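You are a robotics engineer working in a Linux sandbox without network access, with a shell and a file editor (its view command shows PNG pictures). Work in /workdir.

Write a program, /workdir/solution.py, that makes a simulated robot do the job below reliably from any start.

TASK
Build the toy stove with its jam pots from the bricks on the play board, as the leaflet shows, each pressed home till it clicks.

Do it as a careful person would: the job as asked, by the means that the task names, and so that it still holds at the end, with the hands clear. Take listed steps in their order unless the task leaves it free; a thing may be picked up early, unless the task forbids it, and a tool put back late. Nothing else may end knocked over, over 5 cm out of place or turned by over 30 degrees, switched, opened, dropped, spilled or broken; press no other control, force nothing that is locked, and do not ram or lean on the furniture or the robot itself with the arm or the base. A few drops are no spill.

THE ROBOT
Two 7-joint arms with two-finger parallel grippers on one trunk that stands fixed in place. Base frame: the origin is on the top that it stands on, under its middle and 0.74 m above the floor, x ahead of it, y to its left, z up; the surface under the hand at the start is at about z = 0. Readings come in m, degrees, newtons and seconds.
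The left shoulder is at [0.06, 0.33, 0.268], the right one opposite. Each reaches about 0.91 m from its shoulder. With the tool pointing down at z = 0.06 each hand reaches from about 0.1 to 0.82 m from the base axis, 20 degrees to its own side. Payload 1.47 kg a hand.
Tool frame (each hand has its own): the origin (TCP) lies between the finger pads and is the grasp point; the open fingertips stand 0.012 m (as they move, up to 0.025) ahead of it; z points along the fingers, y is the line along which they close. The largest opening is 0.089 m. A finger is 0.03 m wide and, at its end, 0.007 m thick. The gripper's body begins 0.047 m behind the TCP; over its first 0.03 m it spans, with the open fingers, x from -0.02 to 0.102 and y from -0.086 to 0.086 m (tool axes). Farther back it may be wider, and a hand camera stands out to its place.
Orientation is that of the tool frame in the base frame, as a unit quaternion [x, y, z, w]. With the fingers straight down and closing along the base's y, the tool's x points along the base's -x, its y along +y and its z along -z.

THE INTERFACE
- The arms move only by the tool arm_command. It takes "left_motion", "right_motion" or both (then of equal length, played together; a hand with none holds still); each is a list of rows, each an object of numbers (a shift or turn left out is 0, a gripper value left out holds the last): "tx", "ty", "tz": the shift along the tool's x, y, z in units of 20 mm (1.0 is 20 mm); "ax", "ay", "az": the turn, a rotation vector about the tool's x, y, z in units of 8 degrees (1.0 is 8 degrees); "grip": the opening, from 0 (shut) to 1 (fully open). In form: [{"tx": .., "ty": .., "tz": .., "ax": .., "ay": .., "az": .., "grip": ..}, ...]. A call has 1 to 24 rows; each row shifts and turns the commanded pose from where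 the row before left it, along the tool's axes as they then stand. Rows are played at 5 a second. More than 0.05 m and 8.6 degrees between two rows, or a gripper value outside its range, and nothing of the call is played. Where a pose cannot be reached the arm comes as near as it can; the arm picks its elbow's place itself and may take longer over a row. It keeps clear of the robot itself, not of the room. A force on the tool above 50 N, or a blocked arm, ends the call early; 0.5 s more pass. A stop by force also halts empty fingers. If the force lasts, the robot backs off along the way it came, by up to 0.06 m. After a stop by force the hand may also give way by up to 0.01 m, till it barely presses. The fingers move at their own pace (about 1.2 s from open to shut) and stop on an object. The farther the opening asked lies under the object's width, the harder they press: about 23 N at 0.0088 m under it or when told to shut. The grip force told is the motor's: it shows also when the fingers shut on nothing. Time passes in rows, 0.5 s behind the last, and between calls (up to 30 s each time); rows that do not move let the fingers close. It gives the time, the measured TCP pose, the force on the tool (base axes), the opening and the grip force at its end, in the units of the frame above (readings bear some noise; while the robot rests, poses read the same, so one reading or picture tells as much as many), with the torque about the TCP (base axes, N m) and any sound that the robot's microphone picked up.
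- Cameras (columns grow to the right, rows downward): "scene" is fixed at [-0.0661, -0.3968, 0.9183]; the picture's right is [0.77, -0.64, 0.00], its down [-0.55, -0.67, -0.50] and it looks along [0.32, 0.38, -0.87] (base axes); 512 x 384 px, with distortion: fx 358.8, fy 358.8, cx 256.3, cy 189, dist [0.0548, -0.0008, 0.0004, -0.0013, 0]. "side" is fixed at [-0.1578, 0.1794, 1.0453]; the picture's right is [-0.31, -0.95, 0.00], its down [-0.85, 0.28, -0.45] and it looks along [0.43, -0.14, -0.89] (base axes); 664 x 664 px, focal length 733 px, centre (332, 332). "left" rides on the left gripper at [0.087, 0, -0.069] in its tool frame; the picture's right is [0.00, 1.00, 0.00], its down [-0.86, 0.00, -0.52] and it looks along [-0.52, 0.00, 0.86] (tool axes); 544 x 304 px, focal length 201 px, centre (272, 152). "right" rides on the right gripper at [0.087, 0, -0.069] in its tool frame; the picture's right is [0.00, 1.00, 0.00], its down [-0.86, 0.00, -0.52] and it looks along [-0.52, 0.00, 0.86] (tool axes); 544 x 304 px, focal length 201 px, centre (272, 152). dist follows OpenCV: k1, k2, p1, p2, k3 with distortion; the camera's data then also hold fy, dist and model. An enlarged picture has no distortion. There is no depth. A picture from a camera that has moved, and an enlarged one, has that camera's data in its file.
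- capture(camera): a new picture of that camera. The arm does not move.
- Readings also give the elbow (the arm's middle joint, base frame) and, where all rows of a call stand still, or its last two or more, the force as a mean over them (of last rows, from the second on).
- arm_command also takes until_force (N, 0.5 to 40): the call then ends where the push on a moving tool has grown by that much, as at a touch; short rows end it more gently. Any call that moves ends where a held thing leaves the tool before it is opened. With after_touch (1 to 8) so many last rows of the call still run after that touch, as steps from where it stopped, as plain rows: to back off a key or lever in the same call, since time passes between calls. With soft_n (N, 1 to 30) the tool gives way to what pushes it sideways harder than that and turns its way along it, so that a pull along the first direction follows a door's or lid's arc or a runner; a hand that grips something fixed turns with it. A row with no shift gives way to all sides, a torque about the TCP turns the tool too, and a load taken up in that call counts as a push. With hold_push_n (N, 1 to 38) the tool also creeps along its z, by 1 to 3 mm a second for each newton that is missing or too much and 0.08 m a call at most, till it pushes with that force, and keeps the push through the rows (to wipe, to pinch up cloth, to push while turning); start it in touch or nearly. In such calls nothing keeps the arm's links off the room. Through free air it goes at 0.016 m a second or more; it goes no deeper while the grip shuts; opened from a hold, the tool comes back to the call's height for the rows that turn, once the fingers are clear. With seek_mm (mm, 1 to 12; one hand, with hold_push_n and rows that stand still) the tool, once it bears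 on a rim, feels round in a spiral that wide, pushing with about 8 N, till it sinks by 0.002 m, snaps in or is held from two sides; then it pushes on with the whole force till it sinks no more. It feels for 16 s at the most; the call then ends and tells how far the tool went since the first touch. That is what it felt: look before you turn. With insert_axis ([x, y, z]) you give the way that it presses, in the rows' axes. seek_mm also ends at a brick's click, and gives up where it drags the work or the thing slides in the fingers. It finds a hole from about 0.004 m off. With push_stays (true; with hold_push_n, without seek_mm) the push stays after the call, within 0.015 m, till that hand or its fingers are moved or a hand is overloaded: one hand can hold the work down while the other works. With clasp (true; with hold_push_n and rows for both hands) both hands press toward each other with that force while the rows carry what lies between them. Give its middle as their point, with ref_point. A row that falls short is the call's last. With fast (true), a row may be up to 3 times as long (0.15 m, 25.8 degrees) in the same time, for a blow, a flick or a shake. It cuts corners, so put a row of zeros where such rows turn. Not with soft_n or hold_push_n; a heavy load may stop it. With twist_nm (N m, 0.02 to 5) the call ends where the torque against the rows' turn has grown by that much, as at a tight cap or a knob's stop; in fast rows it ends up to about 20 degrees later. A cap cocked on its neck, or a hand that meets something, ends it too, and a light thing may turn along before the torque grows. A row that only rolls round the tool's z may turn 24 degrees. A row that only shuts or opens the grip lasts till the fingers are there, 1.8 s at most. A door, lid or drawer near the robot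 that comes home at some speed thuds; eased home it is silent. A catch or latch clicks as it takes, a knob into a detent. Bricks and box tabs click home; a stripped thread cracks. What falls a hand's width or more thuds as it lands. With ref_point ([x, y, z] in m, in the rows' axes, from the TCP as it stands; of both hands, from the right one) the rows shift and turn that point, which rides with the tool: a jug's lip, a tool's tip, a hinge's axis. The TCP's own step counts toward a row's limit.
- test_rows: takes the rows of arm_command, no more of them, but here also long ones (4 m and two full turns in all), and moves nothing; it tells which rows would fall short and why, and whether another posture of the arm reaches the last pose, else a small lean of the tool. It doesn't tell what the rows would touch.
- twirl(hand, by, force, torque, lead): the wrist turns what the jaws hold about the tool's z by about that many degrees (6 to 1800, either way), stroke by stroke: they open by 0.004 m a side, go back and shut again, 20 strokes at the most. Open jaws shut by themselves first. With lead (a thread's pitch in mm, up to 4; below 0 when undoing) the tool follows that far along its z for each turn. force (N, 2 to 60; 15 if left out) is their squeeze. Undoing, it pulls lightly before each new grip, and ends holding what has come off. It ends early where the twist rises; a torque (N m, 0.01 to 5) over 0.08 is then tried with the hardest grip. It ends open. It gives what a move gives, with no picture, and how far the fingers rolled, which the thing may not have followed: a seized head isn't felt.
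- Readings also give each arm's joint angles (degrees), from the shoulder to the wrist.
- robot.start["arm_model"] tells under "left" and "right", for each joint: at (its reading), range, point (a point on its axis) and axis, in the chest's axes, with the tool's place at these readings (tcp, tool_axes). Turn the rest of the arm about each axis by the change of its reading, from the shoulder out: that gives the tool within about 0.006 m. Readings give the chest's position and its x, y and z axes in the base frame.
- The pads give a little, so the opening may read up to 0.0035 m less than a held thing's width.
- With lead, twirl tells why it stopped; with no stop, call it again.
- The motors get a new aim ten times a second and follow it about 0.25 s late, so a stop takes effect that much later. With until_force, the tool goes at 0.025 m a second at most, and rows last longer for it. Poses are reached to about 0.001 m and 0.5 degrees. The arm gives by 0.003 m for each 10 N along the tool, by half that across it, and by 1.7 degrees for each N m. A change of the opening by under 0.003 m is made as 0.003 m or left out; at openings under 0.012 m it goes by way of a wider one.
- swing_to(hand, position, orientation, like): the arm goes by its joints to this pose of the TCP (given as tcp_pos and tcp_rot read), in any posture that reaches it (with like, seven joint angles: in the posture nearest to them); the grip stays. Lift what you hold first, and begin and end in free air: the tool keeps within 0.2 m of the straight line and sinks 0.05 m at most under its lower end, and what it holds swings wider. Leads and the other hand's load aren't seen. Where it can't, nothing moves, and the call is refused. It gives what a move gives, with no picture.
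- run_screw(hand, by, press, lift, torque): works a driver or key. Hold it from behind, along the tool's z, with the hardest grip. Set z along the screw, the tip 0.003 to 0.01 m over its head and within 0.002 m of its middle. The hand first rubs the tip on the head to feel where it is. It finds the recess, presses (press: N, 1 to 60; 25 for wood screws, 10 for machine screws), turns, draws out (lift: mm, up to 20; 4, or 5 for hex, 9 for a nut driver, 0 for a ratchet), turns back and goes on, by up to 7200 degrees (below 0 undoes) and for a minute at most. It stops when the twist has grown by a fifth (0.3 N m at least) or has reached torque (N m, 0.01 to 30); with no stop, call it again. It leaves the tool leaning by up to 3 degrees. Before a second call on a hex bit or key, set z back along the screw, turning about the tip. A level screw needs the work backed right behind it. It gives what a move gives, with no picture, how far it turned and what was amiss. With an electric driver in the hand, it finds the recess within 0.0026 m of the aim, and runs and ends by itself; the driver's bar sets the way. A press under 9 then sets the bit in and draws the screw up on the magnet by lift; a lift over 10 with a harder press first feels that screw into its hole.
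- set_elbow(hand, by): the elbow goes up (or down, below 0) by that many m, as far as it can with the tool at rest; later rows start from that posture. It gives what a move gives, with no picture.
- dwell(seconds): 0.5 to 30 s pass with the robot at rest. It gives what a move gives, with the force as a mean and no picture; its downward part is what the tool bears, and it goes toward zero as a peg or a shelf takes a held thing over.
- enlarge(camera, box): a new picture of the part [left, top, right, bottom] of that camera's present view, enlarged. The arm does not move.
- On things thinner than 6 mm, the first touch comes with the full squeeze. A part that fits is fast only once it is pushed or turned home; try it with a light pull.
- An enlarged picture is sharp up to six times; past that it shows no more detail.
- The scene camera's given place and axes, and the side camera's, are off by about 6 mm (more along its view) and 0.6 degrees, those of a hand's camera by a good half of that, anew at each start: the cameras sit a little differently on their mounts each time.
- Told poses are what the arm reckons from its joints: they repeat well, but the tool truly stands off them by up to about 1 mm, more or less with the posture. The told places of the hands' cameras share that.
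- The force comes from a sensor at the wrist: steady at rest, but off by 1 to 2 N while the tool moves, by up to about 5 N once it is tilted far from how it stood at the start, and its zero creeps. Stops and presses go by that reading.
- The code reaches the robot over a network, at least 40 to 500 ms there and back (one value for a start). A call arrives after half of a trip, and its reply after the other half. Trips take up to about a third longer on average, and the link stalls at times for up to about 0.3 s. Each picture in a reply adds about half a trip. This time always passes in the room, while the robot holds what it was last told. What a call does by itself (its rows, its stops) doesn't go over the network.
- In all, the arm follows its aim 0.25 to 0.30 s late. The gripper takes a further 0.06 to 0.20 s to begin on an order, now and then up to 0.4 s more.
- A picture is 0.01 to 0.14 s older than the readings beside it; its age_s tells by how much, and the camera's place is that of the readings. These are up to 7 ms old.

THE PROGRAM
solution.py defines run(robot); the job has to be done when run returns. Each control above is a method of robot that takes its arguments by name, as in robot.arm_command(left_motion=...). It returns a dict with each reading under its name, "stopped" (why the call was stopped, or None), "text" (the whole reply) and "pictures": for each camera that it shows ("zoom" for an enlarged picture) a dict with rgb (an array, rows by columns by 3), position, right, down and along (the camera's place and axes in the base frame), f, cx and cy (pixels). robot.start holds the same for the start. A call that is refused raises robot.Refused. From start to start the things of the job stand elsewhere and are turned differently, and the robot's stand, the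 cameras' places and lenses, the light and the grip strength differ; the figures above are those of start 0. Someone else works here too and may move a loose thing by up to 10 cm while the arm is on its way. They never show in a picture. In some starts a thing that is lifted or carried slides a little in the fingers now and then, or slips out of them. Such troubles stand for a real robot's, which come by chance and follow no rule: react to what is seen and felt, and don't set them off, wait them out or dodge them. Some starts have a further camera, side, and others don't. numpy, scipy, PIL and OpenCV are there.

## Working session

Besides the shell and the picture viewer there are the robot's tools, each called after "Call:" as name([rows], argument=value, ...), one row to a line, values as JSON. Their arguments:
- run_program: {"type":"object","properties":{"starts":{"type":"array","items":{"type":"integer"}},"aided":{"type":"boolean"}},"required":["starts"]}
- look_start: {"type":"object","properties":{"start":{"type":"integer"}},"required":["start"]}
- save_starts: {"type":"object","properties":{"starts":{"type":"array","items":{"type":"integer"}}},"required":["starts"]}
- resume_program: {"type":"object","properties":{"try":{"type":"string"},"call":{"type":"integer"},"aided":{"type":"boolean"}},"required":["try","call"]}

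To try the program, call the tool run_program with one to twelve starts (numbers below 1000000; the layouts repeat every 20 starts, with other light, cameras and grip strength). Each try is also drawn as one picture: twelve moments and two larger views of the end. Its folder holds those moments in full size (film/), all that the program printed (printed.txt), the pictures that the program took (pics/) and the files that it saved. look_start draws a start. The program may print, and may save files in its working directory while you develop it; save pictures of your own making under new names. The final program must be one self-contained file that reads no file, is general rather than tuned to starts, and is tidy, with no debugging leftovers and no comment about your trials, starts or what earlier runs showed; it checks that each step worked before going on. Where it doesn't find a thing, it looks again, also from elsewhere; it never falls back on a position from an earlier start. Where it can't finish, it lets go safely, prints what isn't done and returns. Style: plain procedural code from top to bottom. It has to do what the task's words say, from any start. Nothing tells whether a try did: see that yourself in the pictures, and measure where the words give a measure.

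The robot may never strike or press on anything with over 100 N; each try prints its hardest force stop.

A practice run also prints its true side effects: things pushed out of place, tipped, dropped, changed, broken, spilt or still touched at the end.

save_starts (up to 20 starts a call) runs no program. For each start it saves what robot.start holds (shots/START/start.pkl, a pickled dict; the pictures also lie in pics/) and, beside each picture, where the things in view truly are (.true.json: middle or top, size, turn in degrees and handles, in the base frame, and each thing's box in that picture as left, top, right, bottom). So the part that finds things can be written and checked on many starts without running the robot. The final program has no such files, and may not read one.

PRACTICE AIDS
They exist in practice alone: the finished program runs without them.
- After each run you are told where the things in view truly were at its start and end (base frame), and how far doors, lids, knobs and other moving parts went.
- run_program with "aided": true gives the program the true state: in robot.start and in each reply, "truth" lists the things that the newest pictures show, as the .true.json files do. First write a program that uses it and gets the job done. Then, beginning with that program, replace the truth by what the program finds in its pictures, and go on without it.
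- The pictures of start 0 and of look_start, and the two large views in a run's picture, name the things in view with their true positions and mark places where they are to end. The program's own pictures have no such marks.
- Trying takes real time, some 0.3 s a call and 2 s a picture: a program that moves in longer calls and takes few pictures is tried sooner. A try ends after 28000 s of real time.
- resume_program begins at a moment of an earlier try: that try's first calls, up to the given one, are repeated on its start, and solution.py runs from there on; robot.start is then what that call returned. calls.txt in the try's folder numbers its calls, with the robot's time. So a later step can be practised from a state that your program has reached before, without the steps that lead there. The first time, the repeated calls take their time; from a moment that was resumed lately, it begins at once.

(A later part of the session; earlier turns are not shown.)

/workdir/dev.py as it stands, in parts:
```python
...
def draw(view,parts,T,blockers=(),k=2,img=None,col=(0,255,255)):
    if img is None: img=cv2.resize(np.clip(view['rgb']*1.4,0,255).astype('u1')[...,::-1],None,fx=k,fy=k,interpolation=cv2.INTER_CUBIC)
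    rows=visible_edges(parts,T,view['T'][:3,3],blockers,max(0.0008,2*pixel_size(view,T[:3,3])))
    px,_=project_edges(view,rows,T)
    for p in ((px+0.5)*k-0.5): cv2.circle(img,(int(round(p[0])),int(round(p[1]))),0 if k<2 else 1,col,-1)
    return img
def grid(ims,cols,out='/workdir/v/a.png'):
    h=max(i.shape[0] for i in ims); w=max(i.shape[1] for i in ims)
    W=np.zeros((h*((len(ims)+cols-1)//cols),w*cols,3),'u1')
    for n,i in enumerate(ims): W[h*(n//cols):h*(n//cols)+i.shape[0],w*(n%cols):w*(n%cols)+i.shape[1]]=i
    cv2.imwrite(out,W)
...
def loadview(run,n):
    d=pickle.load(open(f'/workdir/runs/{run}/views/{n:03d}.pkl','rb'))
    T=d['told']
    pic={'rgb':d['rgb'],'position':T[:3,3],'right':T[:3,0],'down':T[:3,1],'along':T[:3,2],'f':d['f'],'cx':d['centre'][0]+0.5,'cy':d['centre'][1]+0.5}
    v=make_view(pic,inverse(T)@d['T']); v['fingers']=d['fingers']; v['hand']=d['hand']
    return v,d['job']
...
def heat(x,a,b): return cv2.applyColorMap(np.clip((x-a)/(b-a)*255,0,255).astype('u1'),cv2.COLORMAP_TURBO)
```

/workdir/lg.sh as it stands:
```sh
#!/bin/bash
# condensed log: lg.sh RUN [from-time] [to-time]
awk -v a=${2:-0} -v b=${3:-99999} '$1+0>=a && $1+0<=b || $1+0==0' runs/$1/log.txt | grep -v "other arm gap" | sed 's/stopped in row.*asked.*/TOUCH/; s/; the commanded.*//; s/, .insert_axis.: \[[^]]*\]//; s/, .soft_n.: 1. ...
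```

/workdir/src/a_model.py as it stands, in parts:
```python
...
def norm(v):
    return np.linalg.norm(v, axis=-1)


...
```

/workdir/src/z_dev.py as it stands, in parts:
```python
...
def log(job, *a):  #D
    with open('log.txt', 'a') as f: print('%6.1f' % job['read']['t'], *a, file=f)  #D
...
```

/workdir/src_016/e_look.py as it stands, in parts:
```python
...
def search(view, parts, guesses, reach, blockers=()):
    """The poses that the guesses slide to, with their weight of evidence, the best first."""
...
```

```bash
cd /workdir && cat > presses.py <<'EOF'
import sys,re,numpy as np
np.set_printoptions(suppress=True,precision=1,linewidth=200)
def vec(s): return np.array([float(x) for x in s.replace(',',' ').split()])
def pos(l): return vec(re.search(r'\[([^\]]*)\] yaw',l).group(1))
SH={'l':np.array([60,330]),'r':np.array([60,-330])}
for run in sys.argv[1:]:
    L=open(f'runs/{run}/log.txt').read().split('\n'); print('==',run)
    for i,l in enumerate(L):
        if 'STEP' in l: step=' '.join(l.split()[2:6])[:22]
        if '  before ' in l:
            b=vec(re.search(r'\[(.*?)\]',l).group(1)); j=i-1
            while '    >' not in L[j]: j-=1
            p0=pos(L[j]); h=L[j].split('>')[1].split()[0]; r=p0[:2]-SH[h]; R=np.linalg.norm(r); r/=R; t=np.array([-r[1],r[0]])
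            out=[]; j=i+1
            while '  after' not in L[j] and j<len(L)-1:
                if '    >' in L[j]:
                    d=pos(L[j])-p0; F=vec(re.search(r'F \[(.*?)\]',L[j]).group(1))
                    out.append('(%.1f %.1f|%.1f %.0fN%s)'%(d[:2]@r,d[:2]@t,b[2]+d[2],F[2],'*' if 'click' in L[j] else ''))
                j+=1
            print('%-22s %s R%3.0f e%s'%(step,h,R,b[:2]),' '.join(out[:7]))
EOF
python3 presses.py 022_start22 022_start23 022_start24 016_start20 016_start21 016_start31 015_start8
```

```text
== 022_start22
1 ('black', '2x3 brick l R343 e[-0.2  0.2] (0.2 -0.2|3.8 1N) (0.6 -0.2|0.8 14N) (0.6 -0.1|-0.5 19N*) (0.5 -0.0|-0.5 11N) (-2.0 0.0|-0.6 4N)
2 ('white', '2x3 brick l R314 e[0.  0.2] (0.3 -0.3|3.4 0N) (0.4 -0.2|-0.0 15N*) (0.3 -0.1|-0.0 6N) (-1.8 0.2|0.3 1N)
3 ('white', '2x3 brick l R368 e[-0.2  0.8] (0.2 -0.1|3.4 -0N) (0.3 0.1|0.4 11N) (0.3 0.2|0.2 17N*) (0.1 0.2|0.2 10N) (-2.3 -0.2|0.4 3N)
4 ('orange', '2x3 bric l R336 e[0.2 0.6] (-0.2 -0.3|4.0 1N) (-0.2 -0.3|1.6 14N) (-0.2 -0.1|0.7 18N*) (-0.6 0.1|0.6 10N) (-2.6 -0.7|0.6 3N)
5 ('white', '2x3 brick l R307 e[ 0.2 -0.4] (-0.2 0.1|3.8 0N) (0.1 -0.1|0.6 12N) (0.1 0.1|0.1 17N*) (0.0 0.0|0.1 10N) (-2.1 0.0|0.3 3N)
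6 ('white', '2x3 brick l R361 e[-0.1  0.1] (0.4 -0.1|3.4 0N) (0.7 -0.1|1.3 14N) (0.4 0.1|0.2 17N*) (0.3 0.1|0.2 10N) (-1.9 -0.1|0.1 2N)
7 ('grey', '3x3 plate' r R467 e[-0.1  0.2] (-0.2 0.0|3.1 0N) (-0.2 -0.1|2.7 9N) (-0.2 -0.1|2.8 15N) (-0.1 0.0|1.9 22N) (-0.1 -0.0|-1.5 25N*) (-0.1 -0.0|-1.5 20N) (-0.4 -0.1|-1.5 11N)
8 ('grey', '3x3 plate' r R423 e[-0.3  0.1] (0.2 0.0|3.5 0N) (-0.0 -0.1|2.7 11N) (-0.1 -0.0|2.6 16N) (-0.2 -0.1|2.2 21N) (-0.2 -0.1|1.0 25N) (-0.2 -0.1|0.9 18N) (-0.2 -0.1|0.9 12N)
9 ('white', '1x6 brick r R449 e[-0.1 -0.1] (0.4 0.0|3.7 1N) (0.3 0.1|3.2 10N) (0.1 -0.0|0.5 18N) (0.1 0.0|-0.0 20N*) (0.0 0.0|-0.0 15N) (-0.4 -0.0|-0.0 6N) (-3.0 -0.4|0.2 2N)
10 ('purple', 'round b r R461 e[-0.1  0.2] (0.0 0.0|3.1 1N) (0.4 0.4|-0.1 13N*) (0.2 0.4|-0.1 7N) (-2.2 0.1|-0.1 2N)
11 ('blue', 'round bri l R355 e[ 0.  -0.1] (0.0 -0.1|3.1 0N) (0.2 -0.1|-0.2 12N*) (0.0 -0.1|-0.2 5N) (-2.1 0.0|-0.2 1N)
12 ('red', 'round plat r R464 e[-0.3 -0.4] (0.1 0.0|3.2 1N) (0.3 0.3|0.0 13N*) (-0.2 0.5|0.1 5N) (-1.5 -0.1|0.0 1N)
13 ('blue', 'round bri l R354 e[ 0.2 -0.2] (0.5 -0.2|2.8 -1N) (0.4 0.2|-0.2 13N*) (0.3 0.1|-0.1 5N) (-1.4 0.2|-0.3 0N)
14 ('yellow', '1x2 bri l R339 e[ 0.1 -0.4] (0.2 -0.2|3.1 0N) (0.4 0.2|0.4 12N*) (0.2 0.1|0.4 6N) (-1.8 0.1|0.4 1N)
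15 ('black', 'round pl r R407 e[ 0.2 -0.3] (-0.3 -0.1|3.1 -0N) (-0.3 -0.0|0.7 10N) (0.2 -0.1|-0.4 16N*) (0.1 -0.2|-0.4 11N) (-1.6 -0.4|-0.4 3N)
16 ('red', 'small roun l R366 e[-0.3  0. ] (-0.3 -0.9|3.7 0N) (1.8 -1.5|2.2 15N) (1.8 -2.0|1.0 16N) (1.9 -3.6|-2.1 20N) (1.9 -3.5|-2.1 16N) (1.4 -2.9|-1.8 7N) (-0.2 -2.7|-2.1 1N)
16 ('red', 'small roun l R365 e[-0.  -0.4] (0.0 -0.1|3.8 0N) (1.5 0.1|-0.1 15N) (0.7 0.5|-1.5 17N*) (0.5 0.5|-1.4 10N) (-1.2 0.3|-1.3 3N)
== 022_start23
1 ('black', '2x3 brick l R272 e[-0.4  0.2] (0.4 0.3|3.3 1N) (0.3 0.1|2.4 11N) (0.2 0.1|0.5 18N) (0.3 0.1|-0.0 19N*) (0.3 0.1|-0.0 14N) (-0.7 -0.1|-0.3 8N) (-3.3 0.0|-0.2 1N)
2 ('white', '2x3 brick l R248 e[0.4 0.2] (-0.3 -0.2|3.5 0N) (-0.3 -0.2|1.8 13N) (-0.1 -0.2|0.2 17N*) (-0.1 -0.3|0.2 11N) (-2.7 -0.4|0.1 3N)
3 ('white', '2x3 brick l R289 e[-0.1  0.2] (0.7 -0.1|4.1 0N) (1.1 0.1|4.1 11N) (1.1 -0.0|4.1 18N) (1.2 0.1|4.1 23N) (1.1 0.1|3.9 23N) (1.1 0.1|3.9 19N) (-1.1 -0.1|2.6 11N)
== 022_start24
1 ('black', '2x3 brick l R344 e[0.3 0.2] (0.1 0.0|3.7 -0N) (0.3 0.1|1.6 14N) (0.2 -0.0|-0.1 16N*) (0.2 -0.0|-0.1 12N) (-2.5 -0.2|-0.1 4N)
2 ('white', '2x3 brick l R312 e[-0.4 -0.2] (0.2 0.1|3.5 0N) (-0.1 0.2|1.0 12N) (0.4 0.3|0.2 18N*) (0.3 0.4|0.2 10N) (-2.1 0.2|0.2 3N)
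3 ('white', '2x3 brick l R368 e[0.4 0.1] (0.3 0.1|4.2 0N) (1.1 0.1|3.9 11N) (1.1 0.1|3.8 17N) (1.3 0.2|2.4 21N) (1.6 0.0|0.0 24N) (1.5 -0.1|0.0 18N) (-1.8 0.6|-1.4 10N)
== 016_start20
1 ('black', '2x3 brick l R356 e[0.1 0.1] (0.7 0.1|-3.4 21N*) (-0.4 0.3|-3.4 0N)
2 ('white', '2x3 brick l R330 e[ 0.2 -0. ] (1.3 -0.7|-4.1 22N*) (0.4 -0.4|-4.0 0N)
3 ('white', '2x3 brick l R381 e[-0.3 -0.2] (1.1 0.1|-3.1 20N*) (-0.3 0.6|-3.2 0N)
4 ('orange', '2x3 bric r R458 e[-0.3 -0.1] (1.0 0.5|-1.9 21N*) (1.0 0.5|-1.9 4N)
5 ('white', '2x3 brick l R328 e[-0.6  0.3] (1.5 -0.6|-3.9 21N*) (0.1 -0.4|-3.9 0N)
6 ('white', '2x3 brick l R379 e[ 0.6 -0.4] (1.1 0.1|-2.5 21N*) (1.1 0.1|-2.4 4N)
7 ('grey', '3x3 plate' r R478 e[-0.2  0.4] (2.0 0.4|-0.5 18N) (2.0 0.4|-0.4 5N)
8 ('grey', '3x3 plate' r R440 e[-0.  -0.3] (1.7 0.6|-2.4 18N) (1.7 0.6|-2.3 3N)
9 ('white', '1x6 brick r R469 e[-0.4  0.4] (0.4 -0.3|0.3 2N*)
10 ('purple', 'round b r R483 e[0.5 0.3] (0.5 0.1|-1.2 20N*) (0.5 -0.1|-1.1 6N)
11 ('blue', 'round bri l R370 e[ 0.1 -0.1] (0.5 -0.1|-2.4 1N*)
12 ('red', 'round plat l R324 e[ 0.4 -0.1] (0.8 0.0|-1.0 22N*) (0.8 0.1|-0.9 4N)
13 ('blue', 'round bri l R374 e[-0.6  0.6] (-0.2 0.8|-0.5 1N*)
14 ('yellow', '1x2 bri l R364 e[ 0.4 -0.3] (0.1 0.5|0.2 1N*)
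15 ('black', 'round pl r R431 e[-0.6  0.1] (1.4 -0.5|-1.8 18N) (1.3 -0.5|-1.8 5N)
16 ('red', 'small roun r R392 e[0.  0.5] (0.6 -0.0|-2.3 1N*)
== 016_start21
1 ('black', '2x3 brick l R344 e[0.3 0.2] (0.3 -0.2|3.2 -0N)
1 ('black', '2x3 brick l R343 e[0.1 0.5] (0.5 0.2|-0.8 1N*)
2 ('white', '2x3 brick l R316 e[-0.3 -0.1] (0.4 -0.2|-0.3 1N*)
3 ('white', '2x3 brick l R371 e[-0.1 -0.1] (0.2 0.5|0.0 -0N*)
4 ('orange', '2x3 bric l R343 e[-0.2  0. ] (0.3 0.3|-0.3 1N*)
5 ('white', '2x3 brick l R317 e[-0.4 -0.1] (0.1 -0.1|0.0 1N*)
6 ('white', '2x3 brick l R373 e[-0.3 -0.4] (-0.0 0.1|-0.0 0N*)
7 ('grey', '3x3 plate' r R462 e[ 0.4 -0.1] (0.4 -0.2|1.5 0N)
== 016_start31
== 015_start8
1 ('black', '2x3 brick l R384 e[-0.1  0.4] (-0.1 0.6|-3.8 -0N*)
2 ('white', '2x3 brick l R354 e[-0.1 -0.5] (-0.9 4.0|-3.8 2N*)
3 ('white', '2x3 brick l R413 e[-0.  0.] (-0.4 -2.8|1.2 5N)
4 ('orange', '2x3 bric l R383 e[ 0.  -0.4] (1.6 0.2|-0.2 8N)
5 ('white', '2x3 brick l R356 e[-0.   0.1] (-1.0 0.4|-0.5 1N*)
6 ('white', '2x3 brick r R373 e[-0.4 -0.4] (-0.4 0.2|-0.1 2N*)
7 ('grey', '3x3 plate' r R421 e[-0.2 -0.4] (-1.3 5.5|1.7 10N)
8 ('grey', '3x3 plate' r R380 e[-0.1  0.2] (1.3 3.5|2.4 10N)
9 ('white', '1x6 brick r R410 e[ 0.  -0.2] (-1.1 2.6|0.2 2N*)
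10 ('purple', 'round b r R423 e[-0.3  0. ] (-0.2 -0.0|-4.8 1N*)
11 ('blue', 'round bri l R397 e[-0.1 -1. ] (-0.7 -0.3|-0.5 2N*)
12 ('red', 'round plat r R424 e[ 0.2 -0.5] (-0.1 -0.0|-0.9 0N*)
13 ('blue', 'round bri l R397 e[ 0.8 -0.1] (-0.9 -0.2|-1.4 0N*)
14 ('yellow', '1x2 bri r R411 e[-0.5  0.2] (-0.7 -0.3|0.5 2N*)
15 ('black', 'round pl r R371 e[-0.2  0.2] (0.5 -2.1|1.4 2N*)
16 ('red', 'small roun l R411 e[-0.  0.] (-0.6 1.3|-4.9 2N*)
```

```bash
cd /workdir && W=220 ./lg.sh 022_start22 930 1480 | grep -v picture | grep -v "  plate " | head -150
```

```text
 930.3 > l 1 [269.1 65.4 115.2] yaw 92.0 lean 10.6 F [0.2, -0.1, 0.1] w 23.6 0
 931.8 > l 3 [269. 64.9 166. ] yaw 92.0 lean 10.6 F [0.1, 0.0, -0.1] w 23.6 0
 931.8 plate [260.4 65.7 5.8] [ -0. 0.1 -87.5] q 0.70 outline -0.000
 931.8 proud [0. 0. 0.3] [-0.2 0.6 0. ] q 0.74
 931.8 STEP 15 ('black', 'round plate', 5, 1, 0.0832, 0)
 931.8 plan right direct black cost 5.19 tool [ 217.1 -211.6 32. ] [180. 0. 76.1] H [-5. 0. 26.] [180. 0. 45.]
 938.0 > l 15 [300.2 396.9 250.1] yaw -164.3 lean 0.3 F [0.2, -0.1, -0.1] w 23.6 0
 941.7 > r 12 [ 216.6 -211.7 91.5] yaw -103.9 lean 0.2 F [0.6, 0.0, 0.2] w 39.6 0
 941.7 found black round plate [ 214.9 -214.4 6. ] [ 0. 0. 31.2] raw z 5.4 m 0.81 [ 0.03 0.04 -0. -2.85]
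 941.7 again [0.2 2.3 0. ] [0. 0. 0.1]
 943.8 > r 2 [ 216.4 -209.1 72.5] yaw -103.9 lean 0.1 F [0.7, -0.6, 0.3] w 39.6 0
 945.3 > r 10 {'until_force': 6} [ 216.5 -209.2 65.3] yaw -103.9 lean 0.1 F [0.5, -0.4, 0.2] w 39.6 0 right hand out of reach, approached as far as the arm can: row 3 (row 3: the arm would meet the robot's body; short by
 946.6 > r 2 [ 216.5 -209.7 92.7] yaw -103.4 lean 0.1 F [0.4, -0.3, 0.2] w 39.6 0
 946.6 found black round plate [ 214.9 -214.6 6. ] [ 0. 0. 31.3] raw z 5.3 m 0.82 [ 0.03 0.04 -0. -2.79]
 946.6 plan right direct black cost 4.93 tool [ 217.4 -214.5 32.1] [180. 0. 1.3] H [-2.5 0. 26.1] [180. 0. -30.]
 953.1 > r 17 [ 217. -215.4 91.7] yaw -178.9 lean 0.3 F [0.6, -0.2, 0.4] w 39.6 0
 953.1 found black round plate [ 214.7 -214.4 6. ] [ 0. 0. 31.2] raw z 5.7 m 0.81 [-0.03 -0. -0.03 -2.79]
 953.1 again [-0.1 0.3 0. ] [ 0. 0. -0.1]
 955.4 > r 2 [ 217.4 -213.7 72.5] yaw -178.7 lean 0.3 F [0.7, -0.1, 0.6] w 39.6 0
 956.5 > r 10 {'until_force': 6} [ 217. -213.9 71.2] yaw -178.7 lean 0.3 F [0.5, -0.3, 0.2] w 39.6 0 right hand out of reach, approached as far as the arm can: row 1 (row 1: the arm would meet the robot's body; short by 
 957.8 > r 2 [ 217.7 -213.9 92.2] yaw -178.9 lean 0.5 F [0.6, -0.4, 0.2] w 39.6 0
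 957.8 found black round plate [ 214.9 -214.5 6. ] [ 0. 0. 31.1] raw z 6.0 m 0.81 [-0.03 -0. -0.03 -2.74]
 957.8 plan right direct black cost 5.62 tool [ 219.8 -215.7 32. ] [180. 0. 166.1] H [ 5. 0. 26.] [180. -0. 135.]
 965.3 > r 24 [ 238.9 -201.2 144.3] yaw -27.7 lean 0.2 F [0.8, 0.0, 0.0] w 39.6 0
 967.2 > r 5 [ 218.4 -215.2 91.9] yaw -13.9 lean 0.3 F [0.6, -0.2, 0.3] w 39.6 0
 967.2 found black round plate [ 214.8 -214.3 6. ] [ 0. 0. 31.1] raw z 5.2 m 0.78 [ 0.13 0.19 -0.02 -2.61]
 967.2 again [0.1 0.2 0. ] [ 0. 0. -0.]
 969.2 > r 2 [ 220.6 -215.9 72.2] yaw -14.0 lean 0.3 F [0.3, -0.2, 0.1] w 39.6 0
 972.1 > r 10 {'until_force': 6} [ 219.4 -215.1 32.3] yaw -14.0 lean 0.2 F [0.5, -0.1, 0.3] w 39.6 0
 973.9 > r 1 [ 219.4 -215.1 32.2] yaw -14.0 lean 0.2 F [0.3, -0.4, 0.4] w 32.0 28
 975.2 > r 2 [ 219.8 -215.1 61.6] yaw -13.9 lean 0.2 F [0.7, -0.2, 0.2] w 32.0 28
 980.5 > r 20 [243.8 29.9 156.3] yaw -132.5 lean 0.2 F [0.7, -0.6, 0.1] w 32.0 28
 980.5 hold [0.2 0.6 0.5] [-0.1 0.3 0. ] q 0.81 H [ 4.9 0.2 25.8] [179.7 -0.4 134.9]
 980.5 plate [260.7 64.4 6.1] [ -0.2 -0. -87.4] q 0.74 outline 0.177
 980.5 plate [244.8 63.8 6.7] [ -0.5 -0. -87.5] q 0.28 outline 0.316
 980.5 plate [259.9 80.2 6. ] [ -0.2 -0.2 -87.3] q 0.48 outline 0.347
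 986.4 > r 5 [260.1 65.3 249.6] yaw -117.1 lean 0.4 F [0.7, -0.1, 0.3] w 32.0 28
 986.4 plate [599.2 -85.5 7.4] [ 0.4 -0.2 -90.1] q 0.21 outline 0.955
 986.4 plate [ 566.5 -105.1 7.3] [ 0.3 0.5 -93.4] q 0.11 outline 0.320
 986.4 plate [568.9 -84.6 4.9] [-0. 0.7 -0.6] q 0.13 outline 0.252
 986.4 plate [261. 63.8 5.7] [ -0.1 -0.1 -87.4] q 0.69 outline 0.088
 986.4 plate [261.7 47.8 5.8] [ -0. -0.1 -87.4] q 0.42 outline 0.177
 986.4 plate [262.5 32.2 6.6] [ 0.2 0. -87.5] q 0.34 outline 0.337
1007.1 > r 5 [242.9 28.2 156.2] yaw -132.4 lean 0.3 F [0.4, -0.1, 0.2] w 32.0 28
1007.1 hold [ 0. 0.1 -0. ] [ 0. -0.1 0.1] q 0.80 H [ 5. 0.3 25.8] [179.8 -0.3 134.8]
1007.1 plate [260.9 64.2 5.9] [ -0.2 -0. -87.5] q 0.74 outline 0.181
1007.1 plate [245.1 63.6 6.6] [ -0.4 -0.1 -87.4] q 0.28 outline 0.318
1007.1 plate [260.2 80.1 5.9] [ -0.2 -0.1 -87.4] q 0.46 outline 0.347
1013.4 > r 5 [260.5 63.6 250.2] yaw -117.1 lean 0.2 F [0.3, -0.1, 0.2] w 32.0 28
1013.4 plate [597.1 -83.4 9.9] [ 0.5 0. -89.8] q 0.20 outline 0.954
1013.4 plate [565.8 -95.1 8.4] [ 0.5 0.3 -89.5] q 0.13 outline 0.206
1013.4 plate [567.3 -79.9 7.3] [0.9 0.5 2.2] q 0.14 outline 0.244
1013.4 plate [261.1 64. 5.7] [ -0. -0.1 -87.4] q 0.69 outline 0.105
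1013.4 plate [261.8 48.1 6. ] [ -0.1 -0.1 -87.4] q 0.42 outline 0.180
1013.4 plate [262.6 32.3 6.3] [ 0.1 0. -87.5] q 0.33 outline 0.326
1034.9 > r 5 [242.7 28.2 156.8] yaw -132.7 lean 0.5 F [0.3, -0.1, 0.4] w 32.0 28
1034.9 hold [ 0. -0. -0.2] [-0.1 -0. -0. ] q 0.78 H [ 4.9 0.3 26. ] [179.7 -0.3 134.8]
1034.9 plate [260.8 64.3 6. ] [ -0.2 -0. -87.4] q 0.74 outline 0.182
1034.9 plate [244.9 63.6 6.6] [ -0.4 -0.1 -87.4] q 0.27 outline 0.322
1034.9 plate [260. 80.2 5.9] [ -0.2 -0.1 -87.4] q 0.47 outline 0.342
1041.2 > r 5 [260.5 64.2 249.7] yaw -117.0 lean 0.4 F [0.3, -0.3, -0.1] w 32.0 28
1041.2 plate [556.9 -59.5 20.3] [ -0.4 0.7 -89. ] q 0.14 outline 0.415
1041.2 plate [536.9 -26.2 22.2] [ -0.6 0.3 -89.4] q 0.16 outline 0.009
1041.2 plate [558.9 -25.4 20.2] [ 1.2 -0.6 -90.7] q 0.17 outline 0.004
1041.2 plate [-248.7 164. 7.9] [ 1.6 0.3 -90.2] q 0.25 outline 0.408
1041.2 plate [-278.4 195.9 7.9] [ 0.2 0.8 -0.5] q 0.33 outline 0.000
1041.2 plate [-260.4 195.7 9.4] [-0.5 -0. -0.5] q 0.27 outline 0.008
1041.2 plate [261. 63.8 5.8] [ -0. -0.1 -87.4] q 0.70 outline 0.092
1041.2 plate [261.7 47.9 6. ] [ -0. -0.1 -87.4] q 0.43 outline 0.174
1041.2 plate [262.5 32.1 6.3] [ 0.1 0.2 -87.5] q 0.34 outline 0.327
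1070.9 > r 2 [260.5 64. 249.6] yaw -117.0 lean 0.3 F [0.6, -0.2, 0.1] w 32.0 28
1070.9 hold [ 0. -0. 0.3] [ 0.2 -0.1 -0. ] q 0.80 H [ 4.9 0.3 25.8] [179.8 -0.2 134.9]
1074.7 > r 9 [363.3 -8. 56.4] yaw -120.2 lean 0.0 F [0.1, -0.4, -0.1] w 32.0 28
1074.7 hold [-0.2 -0.3 0.1] [-0.1 0. 0. ] q 0.83 H [ 4.8 -0. 25.6] [179.7 -0.2 134.8]
1077.6 > r 7 {'until_force': 6} [363.1 -7.6 31.7] yaw -120.3 lean 0.4 F [0.4, -0.3, 0.8] w 32.0 28
1079.0 > r 1 [363.1 -7.7 31.6] yaw -120.1 lean 0.4 F [0.4, -0.2, 0.4] w 39.6 0
1080.4 > r 3 [362.9 -7.4 92.7] yaw -120.2 lean 0.5 F [0.4, -0.3, 0.1] w 40.0 0
1080.4 found black round plate [365.7 -3.8 6. ] [ 0. 0. -75.2] raw z 6.0 m 0.80 [ 0.02 0.04 -0.01 -2.74]
1080.4 plan right direct black cost 2.68 tool [365.7 -3.8 32.1] [180. 0. 44.8] H [ 0. 0. 26.1] [180. 0. 120.]
1084.5 > r 7 [365.4 -3.6 91.1] yaw -135.0 lean 0.3 F [0.4, -0.1, 0.0] w 39.6 0
1084.5 found black round plate [366. -3.7 6. ] [ 0. 0. -75.] raw z 6.4 m 0.81 [-0. 0.02 -0.02 -2.82]
1084.5 again [0. 0.3 0. ] [0. 0. 0.1]
1086.7 > r 2 [366.2 -4.5 72.3] yaw -135.0 lean 0.4 F [0.4, -0.2, -0.1] w 39.6 0
1089.6 > r 10 {'until_force': 6} [365.8 -3.5 32.1] yaw -134.8 lean 0.1 F [0.5, -0.4, 0.0] w 39.6 0
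1091.1 > r 1 [365.8 -3.5 32.1] yaw -134.8 lean 0.1 F [0.4, -0.3, -0.2] w 31.6 28
1092.5 > r 2 [365.5 -3.1 61.5] yaw -134.8 lean 0.1 F [0.5, -0.2, -0.2] w 31.6 27
1095.1 > r 7 [246.4 31.5 156.6] yaw -147.4 lean 0.2 F [0.4, -0.3, -0.1] w 31.6 28
1095.1 hold [-0.1 0.6 0.5] [ 0.2 -0.8 1.1] q 0.82 H [ 0.6 0.6 25.6] [-179.7 0.7 119.1]
1095.1 plate [261. 64.5 6.1] [ -0.3 -0. -87.4] q 0.73 outline 0.154
1095.1 plate [245.3 63.8 6.5] [ -0.3 -0. -87.5] q 0.27 outline 0.244
1095.1 plate [260.3 80.4 6.1] [ -0.3 -0.1 -87.4] q 0.44 outline 0.358
1101.3 > r 5 [260.7 64.3 250.2] yaw -116.9 lean 0.2 F [0.2, -0.3, 0.1] w 31.6 28
1101.3 plate [600. -58.1 6.1] [ 0. 0.1 -89.5] q 0.20 outline 1.000
1101.3 plate [569.1 -31.6 7.5] [ 0.5 -0. -90. ] q 0.15 outline 0.147
1101.3 plate [570.6 -86.4 5.5] [ 0.2 -0.7 -90.5] q 0.13 outline 0.309
1101.3 plate [260.8 63.8 6.1] [ -0. -0.1 -87.4] q 0.70 outline 0.092
1101.3 plate [261.5 47.8 6.1] [ -0. -0.1 -87.4] q 0.42 outline 0.170
1101.3 plate [262.3 32.1 6.9] [ 0.2 -0. -87.5] q 0.33 outline 0.335
1123.1 > r 5 [245.8 30.4 155.8] yaw -148.4 lean 1.1 F [0.4, -0.5, 0.0] w 31.6 28
1123.1 hold [-0.2 -0.4 0.3] [ 0. 0. -0.1] q 0.81 H [ 0.3 0.1 25.3] [-179.6 0.7 119.2]
1123.1 plate [260.8 64.2 6.2] [ -0.3 0. -87.4] q 0.72 outline 0.164
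1123.1 plate [245.1 63.5 6.7] [ -0.4 -0.2 -87.4] q 0.26 outline 0.263
1123.1 plate [260. 80.2 6.1] [ -0.3 -0.1 -87.4] q 0.44 outline 0.374
1129.3 > r 5 [261.4 65.4 250.1] yaw -117.1 lean 0.1 F [0.2, -0.6, -0.3] w 31.6 28
1129.3 plate [600.6 -87.1 4.9] [ -0.3 -0.4 -90.3] q 0.19 outline 0.949
1129.3 plate [571.6 -98.2 4.5] [ 0.3 0.6 -88.8] q 0.11 outline 0.187
1129.3 plate [568.8 -84.5 6. ] [-0.1 0.2 -0.3] q 0.11 outline 0.251
1129.3 plate [260.7 63.9 5.9] [ -0.1 -0.1 -87.4] q 0.70 outline 0.097
1129.3 plate [261.4 47.9 5.8] [ -0. -0.1 -87.4] q 0.43 outline 0.170
1129.3 plate [262.2 32.2 6.5] [ 0.1 0.1 -87.5] q 0.34 outline 0.331
1150.7 > r 5 [245.4 30.2 155.9] yaw -148.2 lean 0.8 F [0.4, -0.4, 0.0] w 31.6 28
1150.7 hold [-0.1 -0.1 -0.1] [0.2 0.1 0.1] q 0.83 H [ 0.3 0. 25.3] [-179.5 0.6 119.1]
1150.7 plate [260.7 64.5 6. ] [ -0.3 -0. -87.4] q 0.72 outline 0.163
1150.7 plate [245.1 63.7 6.6] [ -0.4 -0.2 -87.4] q 0.25 outline 0.258
1150.7 plate [259.9 80.5 6. ] [ -0.3 -0. -87.4] q 0.44 outline 0.370
1156.8 > r 5 [260.2 63.8 250.3] yaw -117.1 lean 0.3 F [0.4, -0.5, -0.1] w 31.6 28
1156.8 plate [598. -85.3 8.8] [ 0.4 -0.6 -90.3] q 0.19 outline 0.953
1156.8 plate [ 568.6 -100.1 4.5] [ 0. 0.4 -89.3] q 0.12 outline 0.225
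1156.8 plate [568.6 -83.9 5.6] [0. 0.8 0.2] q 0.13 outline 0.257
1156.8 plate [261. 63.7 5.7] [ -0. -0.1 -87.4] q 0.70 outline 0.103
1156.8 plate [261.7 47.8 6. ] [ -0. -0.1 -87.4] q 0.42 outline 0.179
1156.8 plate [262.4 32.2 6.6] [ 0.2 0.3 -87.5] q 0.34 outline 0.321
1178.2 > r 2 [260.2 63.7 250. ] yaw -117.2 lean 0.4 F [0.2, -0.7, -0.2] w 31.6 28
1178.2 hold [ 0.6 -0.1 -0.3] [-0.2 0. -0.1] q 0.82 H [-0. 0.5 25.6] [-179.7 0.6 119.2]
1183.3 > r 15 [365.8 -3.1 56.6] yaw 150.5 lean 0.5 F [0.7, -0.5, 0.0] w 31.6 28
1183.3 hold [-0.6 0.5 0.3] [ 0.3 0. -0.1] q 0.80 H [ 0.7 0.2 25.3] [-179.4 0.6 119.3]
1186.2 > r 7 {'until_force': 6} [365. -4.2 32.3] yaw 149.9 lean 1.0 F [0.2, -0.5, -0.2] w 31.6 28
1187.6 > r 1 [364.9 -4.4 32. ] yaw 149.7 lean 1.0 F [0.2, -0.5, 0.0] w 39.6 0
1189.1 > r 3 [364.7 -5. 92.2] yaw 149.7 lean 1.0 F [0.3, -0.6, -0.3] w 39.6 0
1189.1 found black round plate [365.3 -4.1 6. ] [ 0. 0. -149.3] raw z 6.1 m 0.80 [-0.05 -0.03 -0.03 -2.78]
1189.1 plan right direct black cost 2.68 tool [365.3 -4.1 32.1] [180. 0. -29.3] H [ 0. -0. 26.1] [180. 0. 120.]
1192.9 > r 6 [365.6 -4.1 91.7] yaw 150.8 lean 0.5 F [0.3, -0.5, 0.2] w 39.6 0
1192.9 found black round plate [365.4 -4.4 6. ] [ 0. 0. -149.3] raw z 5.9 m 0.81 [-0.05 -0.03 -0.03 -2.77]
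1192.9 again [0.2 0.3 0. ] [0. 0. 0.1]
1194.9 > r 2 [365.3 -4.2 72.4] yaw 150.8 lean 0.2 F [0.2, -0.5, 0.0] w 39.6 0
1197.9 > r 10 {'until_force': 6} [365.6 -4.9 31.3] yaw 150.8 lean 0.1 F [0.5, -0.4, -0.1] w 39.6 0
1199.6 > r 1 [365.6 -4.9 31.3] yaw 150.8 lean 0.1 F [0.3, -0.1, -0.2] w 31.6 28
1201.0 > r 2 [365.8 -5.1 62.8] yaw 150.8 lean 0.1 F [0.1, -0.4, -0.2] w 31.6 28
1204.5 > r 11 [246.9 32.1 155.4] yaw -147.6 lean 0.2 F [0.5, -0.5, -0.3] w 31.6 28
1204.5 hold [ 0.7 -0.3 0.2] [-0.2 0.2 0.6] q 0.82 H [-1.1 0.2 25.1] [179.9 -0.1 119.5]
1204.5 plate [260.5 64.3 6. ] [ -0.3 -0. -87.4] q 0.73 outline 0.156
1204.5 plate [245. 63.7 6.5] [ -0.3 -0. -87.6] q 0.27 outline 0.248
1204.5 plate [259.7 80.3 6. ] [ -0.3 -0.1 -87.4] q 0.44 outline 0.356
1210.6 > r 5 [261.1 64. 249.9] yaw -116.7 lean 0.2 F [0.3, -0.4, -0.6] w 31.6 27
1210.6 plate [599.6 -84.6 6.5] [ -0. 0.3 -89.6] q 0.20 outline 0.959
1210.6 plate [564.9 -94.8 9.1] [ 0.5 -0.9 -90.7] q 0.12 outline 0.189
1210.6 plate [570.8 -85.4 4.1] [ -0.3 0.1 -90.2] q 0.13 outline 0.318
1210.6 plate [260.7 64. 5.8] [ -0.1 -0.1 -87.4] q 0.70 outline 0.100
1210.6 plate [261.5 48.1 6.1] [ -0.1 -0.1 -87.4] q 0.43 outline 0.177
1210.6 plate [262.2 32.3 6.4] [ 0.2 0.1 -87.5] q 0.33 outline 0.330
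```

```bash
cd /workdir && grep -n "picture" runs/022_start22/log.txt | awk '$2>975 && $2<990' ; cat show.py dev.py
```

```text
737: 980.5     picture 131 right zoom 3.1
739: 980.5     picture 132 right zoom 1.9
744: 986.4     picture 133 right zoom 1.0
745: 986.4     picture 134 right zoom 2.2
749: 986.4     picture 135 right zoom 2.3
from dev import *
ims=[]
for a in sys.argv[1:]:
    run,ns=a.split(':')
    for n in ns.split(','):
        v,j=loadview(run,int(n)); im=bgr(v); cv2.putText(im,n,(4,16),0,0.6,(0,255,255),2); ims.append(im)
grid(ims,2 if len(ims)<7 else 3)
import json,glob,numpy as np,cv2,time,sys,re
for _f in sorted(glob.glob('/workdir/src/*.py')): exec(compile(open(_f).read(),_f,'exec'))
def loadpic(f):
    p=json.load(open(f[:-4]+'.json')); p={k:(np.array(v) if isinstance(v,list) else v) for k,v in p.items()}
    p['rgb']=cv2.imread(f)[...,::-1].copy(); return p
def draw(view,parts,T,blockers=(),k=2,img=None,col=(0,255,255)):
    if img is None: img=cv2.resize(np.clip(view['rgb']*1.4,0,255).astype('u1')[...,::-1],None,fx=k,fy=k,interpolation=cv2.INTER_CUBIC)
    rows=visible_edges(parts,T,view['T'][:3,3],blockers,max(0.0008,2*pixel_size(view,T[:3,3])))
    px,_=project_edges(view,rows,T)
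    for p in ((px+0.5)*k-0.5): cv2.circle(img,(int(round(p[0])),int(round(p[1]))),0 if k<2 else 1,col,-1)
    return img
def grid(ims,cols,out='/workdir/v/a.png'):
    h=max(i.shape[0] for i in ims); w=max(i.shape[1] for i in ims)
    W=np.zeros((h*((len(ims)+cols-1)//cols),w*cols,3),'u1')
    for n,i in enumerate(ims): W[h*(n//cols):h*(n//cols)+i.shape[0],w*(n%cols):w*(n%cols)+i.shape[1]]=i
    cv2.imwrite(out,W)
def fmt(T):
    return '%s rv %s'%(np.round(T[:3,3]*1000,2),np.round(Rotation.from_matrix(T[:3,:3]).as_euler('xyz',degrees=True),2))
np.set_printoptions(suppress=True,linewidth=200)
import pickle
def loadview(run,n):
    d=pickle.load(open(f'/workdir/runs/{run}/views/{n:03d}.pkl','rb'))
    T=d['told']
    pic={'rgb':d['rgb'],'position':T[:3,3],'right':T[:3,0],'down':T[:3,1],'along':T[:3,2],'f':d['f'],'cx':d['centre'][0]+0.5,'cy':d['centre'][1]+0.5}
    v=make_view(pic,inverse(T)@d['T']); v['fingers']=d['fingers']; v['hand']=d['hand']
    return v,d['job']
def log(job,*a):
    if VERBOSE: print(*a)
VERBOSE=True
def bgr(v,g=1.3): return np.clip(v['rgb']*g,0,255).astype('u1')[...,::-1].copy()
def heat(x,a,b): return cv2.applyColorMap(np.clip((x-a)/(b-a)*255,0,255).astype('u1'),cv2.COLORMAP_TURBO)
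```

```bash
cd /workdir && cat > t10.py <<'EOF'
from dev import *
ims=[]
for n in (132,135):
    v,j=loadview('022_start22',n); T=j['plate']
    ims.append(draw(v,j['model'],T,v['fingers'],k=1)); ims.append(heat(v['tone'][...,1],-0.2,0.5))
grid(ims,2)
EOF
python3 t10.py
```

```text
(no output)
```

View /workdir/v/a.png

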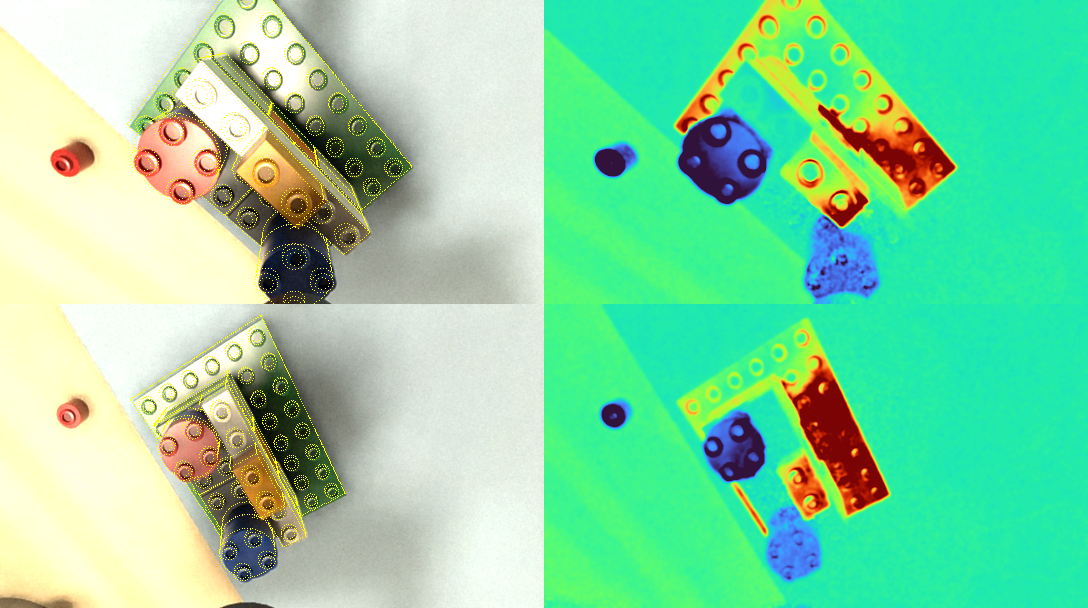

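```bash
cd /workdir && W=200 ./lg.sh 022_start22 151 235 | grep -v picture | grep -v "  plate " | head -50; echo ...;  W=250 ./lg.sh 022_start22 430 450 | grep -v picture | grep -v "  plate " | head -20; echo ...; W=200 ./lg.sh 022_start22 616 670 | grep -v picture | grep -v "  plate " | head -30
```

```text
 151.2 > r 9 [ 310.9 -443.4 250.4] yaw -89.8 lean 0.3 F [-0.1, -0.4, 0.0] w 88.8 0
 151.2 identify [ 195. -451. 14.] | 1x6 brick m-0.06 q0.21 h0.02 o0.38 t11 | 1x6 brick m-0.31 q0.17 h0.12 o0.59 t3 | round plate m-0.33 q0.34 h0.10 o0.33 t88
 151.2 MISSING [] 16
 151.2 STEP 1 ('black', '2x3 brick', 3, 1, 0, 90)
 151.2 plan left RELAY black cost 5.30 tool [200.5 240.2 36.5] [-176.3 21.3 -10.1] H [ 5.7 0. 31.5] [145. -0. -90.]
 167.5 > r 13 [ 301.6 -259.9 249.3] yaw -169.0 lean 0.4 F [0.0, -0.3, -0.1] w 88.8 0
 170.5 > l 9 [221.3 232.9 91.9] yaw 169.3 lean 21.7 F [0.3, -0.3, 0.0] w 56.0 0
 170.5 found black 2x3 brick [195.5 243.3 5. ] [-13.6 -3.1 78.7] raw z 4.9 m 0.73 [-0.15 0.01 -0.04 -2.12]
 170.5 again [ 0.2 -0.6 -0.3] [0. 0.3 0.2]
 172.6 > l 2 [215.6 235.3 74.4] yaw 169.3 lean 21.5 F [0.2, -0.1, 0.1] w 56.0 0
 175.7 > l 11 {'until_force': 6} [201.6 240.1 35.6] yaw 169.4 lean 21.6 F [0.2, -0.2, 0.3] w 56.0 0
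 177.7 > l 1 [201.7 240.1 35.5] yaw 169.4 lean 21.4 F [0.3, -0.2, 0.2] w 47.6 28
 179.1 > l 2 [212.8 236.7 67. ] yaw 169.4 lean 21.4 F [0.3, -0.1, -0.1] w 47.6 28
 180.6 > l 3 [236. 227.8 129.8] yaw 169.4 lean 21.4 F [0.3, -0.2, -0.2] w 47.6 27
 180.6 hold [-0.2 -0.7 0. ] [-0.4 -0.1 -0. ] q 0.69 H [ 5.6 0.1 30.6] [144.7 -0.2 -89.8]
 186.0 > l 17 [295.6 175.9 59. ] yaw 59.6 lean 35.1 F [0.2, -0.2, 0.1] w 47.6 28
 186.0 hold [-1. -0.2 0.1] [-0.1 0.2 0.4] q 0.70 H [ 5.6 1.1 30.4] [144.6 -0.6 -90.1]
 188.9 > l 7 {'until_force': 6} [296.3 177.4 35. ] yaw 59.8 lean 35.3 F [0.4, -0.2, 0.0] w 47.6 28
 190.3 > l 1 [296.2 177.4 35.1] yaw 59.8 lean 35.3 F [0.3, -0.2, 0.0] w 55.2 0
 191.8 > l 3 [277.5 147.2 83.7] yaw 59.8 lean 35.2 F [0.2, -0.1, -0.1] w 55.2 0
 191.8 doubt m-0.24 q0.80
 191.8 identify [302. 189. 17.] | round brick m0.33 q0.53 h0.00 o0.18 t0 | round brick m0.17 q0.42 h0.00 o0.29 t5 | round brick m-0.00 q0.33 h0.02 o0.47 t180
 227.4 > l 19 [400.2 176.7 250.7] yaw -179.9 lean 0.2 F [0.1, -0.2, 0.0] w 88.8 0
 227.4 identify [300. 189. 14.] | 2x3 brick m0.77 q0.80 h0.00 o0.08 t0 | round plate m0.36 q0.55 h0.00 o0.07 t3 | 3x3 plate m0.00 q0.43 h0.32 o0.17 t0
 227.4 found black 2x3 brick [301.9 188.2 6. ] [ 0. 0. 150.6] raw z 6.0 m 0.77 [-0.08 -0.06 -0.03 -2.06]
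 227.4 plan left direct black cost 2.04 tool [301.9 188.2 37.4] [-180. 0. 60.6] H [ 0. 0. 31.4] [-180. 0. -90.]
 233.6 > l 10 [302. 188.6 97.6] yaw -119.4 lean 0.3 F [0.0, -0.2, -0.1] w 56.0 0
 233.6 found black 2x3 brick [302.9 188.6 6. ] [ 0. 0. 150.5] raw z 5.7 m 0.69 [-0.01 0.02 -0.02 -2.54]
 233.6 again [-0.7 -0.8 0. ] [ 0. 0. -0.1]
...
 430.4 > l 3 [260.7 101.8 111.5] yaw 92.5 lean 0.4 F [0.1, -0.1, -0.1] w 55.6 0
 430.4 plate [269.9 67.7 6.2] [ 0. 0. -87.7] q 0.71 outline -0.000
 430.4 proud [ 0. -0. 0.] [-0.1 0.3 0. ] q 0.81
 430.4 STEP 6 ('white', '2x3 brick', 5, 1, 0.0192, 90)
 430.4 plan right RELAY white cost 4.55 tool [506.9 233.1 37.7] [-176.1 -6.9 149. ] H [-11.9 0. 32.7] [180. 0. -0.]
 436.3 > l 16 [301.1 397.2 250.3] yaw -164.6 lean 0.2 F [0.1, -0.2, 0.1] w 55.6 0
 436.3 test_rows: right hand would fall short: row 8.. (row 8: the arm is stretched; short by 0.029 m and 6.0 degrees; no clear posture reaches the last pose from here; it does with the tool turned by [13.0, -8.0, -2.0
 436.3 test_rows: right hand would fall short: row 9.. (row 9: the arm is stretched; short by 0.049 m and 0.0 degrees; no clear posture reaches the last pose from here; it does with the tool turned by [13.0, -8.0, -2.0
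 436.3 test_rows: right hand would fall short: row 8.. (row 8: the arm is stretched; short by 0.039 m and 8.0 degrees; no clear posture reaches the last pose from here; it does with the tool turned by [13.0, -8.0, -2.0
 436.3 no way to [515.1 232.9 97.2] [-176.1 -6.9 149. ]
 436.3 plan left RELAY white cost 4.89 tool [498.4 238.3 39.4] [176. -17.1 -29.4] H [ 6.5 0. 39.3] [180. 24. 180.]
 441.3 > l 10 [485.9 250.7 97. ] yaw 150.1 lean 17.6 F [0.0, -0.3, 0.2] w 39.6 0
 441.3 found white 2x3 brick [512. 226.4 4.5] [ 4. -8.2 149. ] raw z 4.7 m 0.80 [-0.01 0.04 -0.03 -0.63]
 441.3 again [0.1 0.9 0.5] [ 0.1 -1.3 0.1]
 443.3 > l 2 [490.7 244.7 78.8] yaw 150.2 lean 16.2 F [0.0, -0.2, 0.0] w 39.6 0
 446.3 > l 10 {'until_force': 6} [498.5 237.1 40.8] yaw 149.9 lean 16.3 F [0.1, -0.2, 0.0] w 39.6 0
 447.8 > l 1 [498.7 237. 41.1] yaw 149.9 lean 16.3 F [-0.2, -0.1, 0.3] w 31.6 28
 449.1 > l 2 [491.7 242.9 69.9] yaw 150.0 lean 16.4 F [0.0, -0.2, -0.1] w 31.6 28
...
 616.7 > r 1 [258.7 40. 125.5] yaw -87.2 lean 0.2 F [0.1, -0.1, 0.2] w 50.4 0
 616.7 plate [266.4 64.6 6.1] [ -0.1 -0.1 -87.4] q 0.76 outline -0.000
 616.7 proud [ 0. 0. -0.] [ 0. -0. -0.] q 0.77
 616.7 STEP 9 ('white', '1x6 brick', 1, 3, 0.0448, 0)
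 616.7 plan right direct white cost 2.13 tool [173.9 1.2 32.9] [180. 0. 89.4] H [ 0. 0. 32.9] [180. 0. -0.]
 619.9 > r 4 [173.9 0.8 92.7] yaw -90.5 lean 0.3 F [0.1, -0.1, 0.1] w 23.2 0
 619.9 doubt m0.35 q0.67
 619.9 identify [174. 1. 10.] | 1x6 brick m0.36 q0.68 h0.25 o0.06 t3 | 1x6 brick m0.36 q0.68 h0.26 o0.06 t3 | 1x6 brick m0.36 q0.68 h0.26 o0.06 t3
 653.3 > r 8 [201.1 57.4 249.3] yaw -135.0 lean 0.3 F [0.1, -0.2, 0.4] w 88.8 0
 653.3 identify [173. -18. 14.] | 1x6 brick m0.85 q0.87 h0.00 o0.06 t0 | round brick m0.79 q0.82 h0.00 o0.07 t0 | round plate m-0.30 q0.72 h0.00 o0.06 t0
 653.3 found white 1x6 brick [174.1 -16.4 0. ] [ 0. 0. 90.] raw z -0.1 m 0.85 [ 0.02 0.19 -0.02 -0.54]
 653.3 plan right direct white cost 2.13 tool [174.1 -16.4 32.9] [180. 0. 90.] H [ 0. 0. 32.9] [180. 0. -0.]
 658.7 > r 8 [173.8 -15.8 92.8] yaw -90.2 lean 0.2 F [0.4, -0.1, 0.5] w 23.6 0
 658.7 found white 1x6 brick [174. -16. 0.] [ 0. 0. 90.] raw z 0.4 m 0.80 [ 0.03 0.06 -0.03 -0.87]
 658.7 again [0.4 0.1 0. ] [0. 0. 0.]
 660.7 > r 2 [173.6 -16.2 73. ] yaw -90.2 lean 0.3 F [0.2, -0.3, 0.7] w 23.6 0
 663.6 > r 10 {'until_force': 6} [173.8 -15.9 32.3] yaw -89.8 lean 0.3 F [0.0, -0.4, 0.5] w 23.6 0
 665.1 > r 1 [174.3 -15.4 32.5] yaw -89.7 lean 0.3 F [0.1, -0.1, 1.3] w 15.6 28
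 666.4 > r 2 [174. -16.3 63.2] yaw -89.7 lean 0.1 F [0.2, -0.1, 0.4] w 15.6 28
 669.0 > r 6 [275. 65.5 124.7] yaw -87.6 lean 0.2 F [0.1, -0.2, 0.6] w 15.6 28
 669.0 hold [0.9 0.3 0.2] [ 0.1 -0.7 0.7] q 0.79 H [ 0.6 -0. 32.1] [180. 0.4 -0.6]
 669.0 plate [266.5 64.6 6.1] [ -0.1 0.1 -87.4] q 0.74 outline 0.003
```

```bash
cd /workdir && grep -n "picture" runs/022_start22/log.txt | awk '($2>191 && $2<192) || ($2>619 && $2<620)'; grep -n -B3 "found white 1x6" runs/022_start22/log.txt | head -8 | cut -c1-200; sed -n 78,125p src/f_find.py
```

```text
127: 191.8     picture 40 left zoom 2.9
468: 619.9     picture 89 right zoom 1.9
33-  39.3   found black 2x3 brick [194.8 243.2   5.1] [-13.6  -3.4  78.5] raw z 3.3 m 0.65 [-0.05  0.05 -0.02 -2.61]
34-  39.3     picture 12 left zoom 3.1
35-  39.3   identify [171.   5.  14.] | 1x6 brick m0.48 q0.67 h0.15 o0.09 t0 | 1x6 brick m0.47 q0.66 h0.15 o0.09 t0 | round plate m-0.00 q0.26 h0.00 o0.41 t91
36:  39.3   found white 1x6 brick [173.9   1.2   0. ] [ 0.   0.  89.4] raw z 0.0 m 0.48 [-0.03  0.2  -0.02 -0.69]
--
472- 653.3     picture 90 right zoom 1.0
473- 653.3     picture 91 right zoom 4.0
474- 653.3   identify [173. -18.  14.] | 1x6 brick m0.85 q0.87 h0.00 o0.06 t0 | round brick m0.79 q0.82 h0.00 o0.07 t0 | round plate m-0.30 q0.72 h0.00 o0.06 t0
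    step = 10 if SHAPES[shape][0] < 6 else 5
    turns = [spin("z", yaw) @ side for side in sides for yaw in range(0, 360, step)]
    return turns + [turn @ spin("x", 180) for turn in upright_turns(shape)]


def ground_under(job, shape, T):
    """The height of a brick's lowest point, and that of the lowest ground under it and close round it."""
    points = apply(T, surface_points(shape))
    return points[:, 2].min(), cell_value(job["floor"], points + 0.5 * (points - points.mean(0))).min()


def grounded(job, view, shape, T):
    """The pose moved along the line of sight onto the table or the board, if it is about there."""
    if tilt_of(T) < 2.5:
        middle = middle_of(shape, T)
        T = level_pose(pose(middle - T[:3, 3]) @ T, middle[2] - SHAPES[shape][2] / 2)
    lowest, floor = ground_under(job, shape, T)
    change = (BOARD if lowest > BOARD / 2 else floor) - lowest
    return nearer_and_farther(view, T, [change])[0] if -0.003 <= change <= 0.005 else T


def unexplained(view, shape, T, blockers):
    """The share of the clear edges within a brick's outline that its model doesn't have."""
    size = pixel_size(view, T[:3, 3])
    inside = cv2.erode(silhouette(view, [body_solid(shape, T)]), disc(0.001 / size)) > silhouette(view, blockers)
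    pixels = project(view, apply(T, visible_edges(alone(shape), T, view["T"][:3, 3], (), 0.0006)[:, :3]))
    drawn = np.zeros(inside.shape, np.uint8)
    drawn[tuple(np.round(pixels[in_picture(view, pixels)]).astype(int).T[::-1])] = 1
    weight = view["strength"] ** 4 * inside
    return weight[cv2.dilate(drawn, disc(max(0.001 / size, 2))) == 0].sum() / (weight.sum() + 1e-9)


def buried(job, shape, T):
    """How far a brick would reach into the table (m), and the share of its body that would lie within the model."""
    centre, half, _ = body_solid(shape, T)
    points = apply(centre, 0.55 * half * np.array(list(product((-1, 0, 1), repeat=3))))
    inside = [(np.abs(apply(inverse(P), points)) < size).all(1) for P, size, _ in model_solids(job)]
    return -apply(T, surface_points(shape))[:, 2].min(), np.any(inside, 0).mean()


def fitted(job, view, bare, shape, T, others):
    """A brick fitted from this pose, with its merit."""
    eye = view["T"][:3, 3]
    blockers = view["fingers"] + (model_solids(job) if share_hidden(job, shape, T, eye) > 0 else [])
    for _ in range(2):
        T, quality = refine([view], alone(shape), T, blockers, (T, (0.004, 0.004, 0.002, 0.15, 0.15, 0.15)), 0.0016)
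    holes, spill = outline_misfit(view, bare, shape, T, others + view["fingers"])
    colour, light = colour_of(job, view, shape, T, view["fingers"])
```

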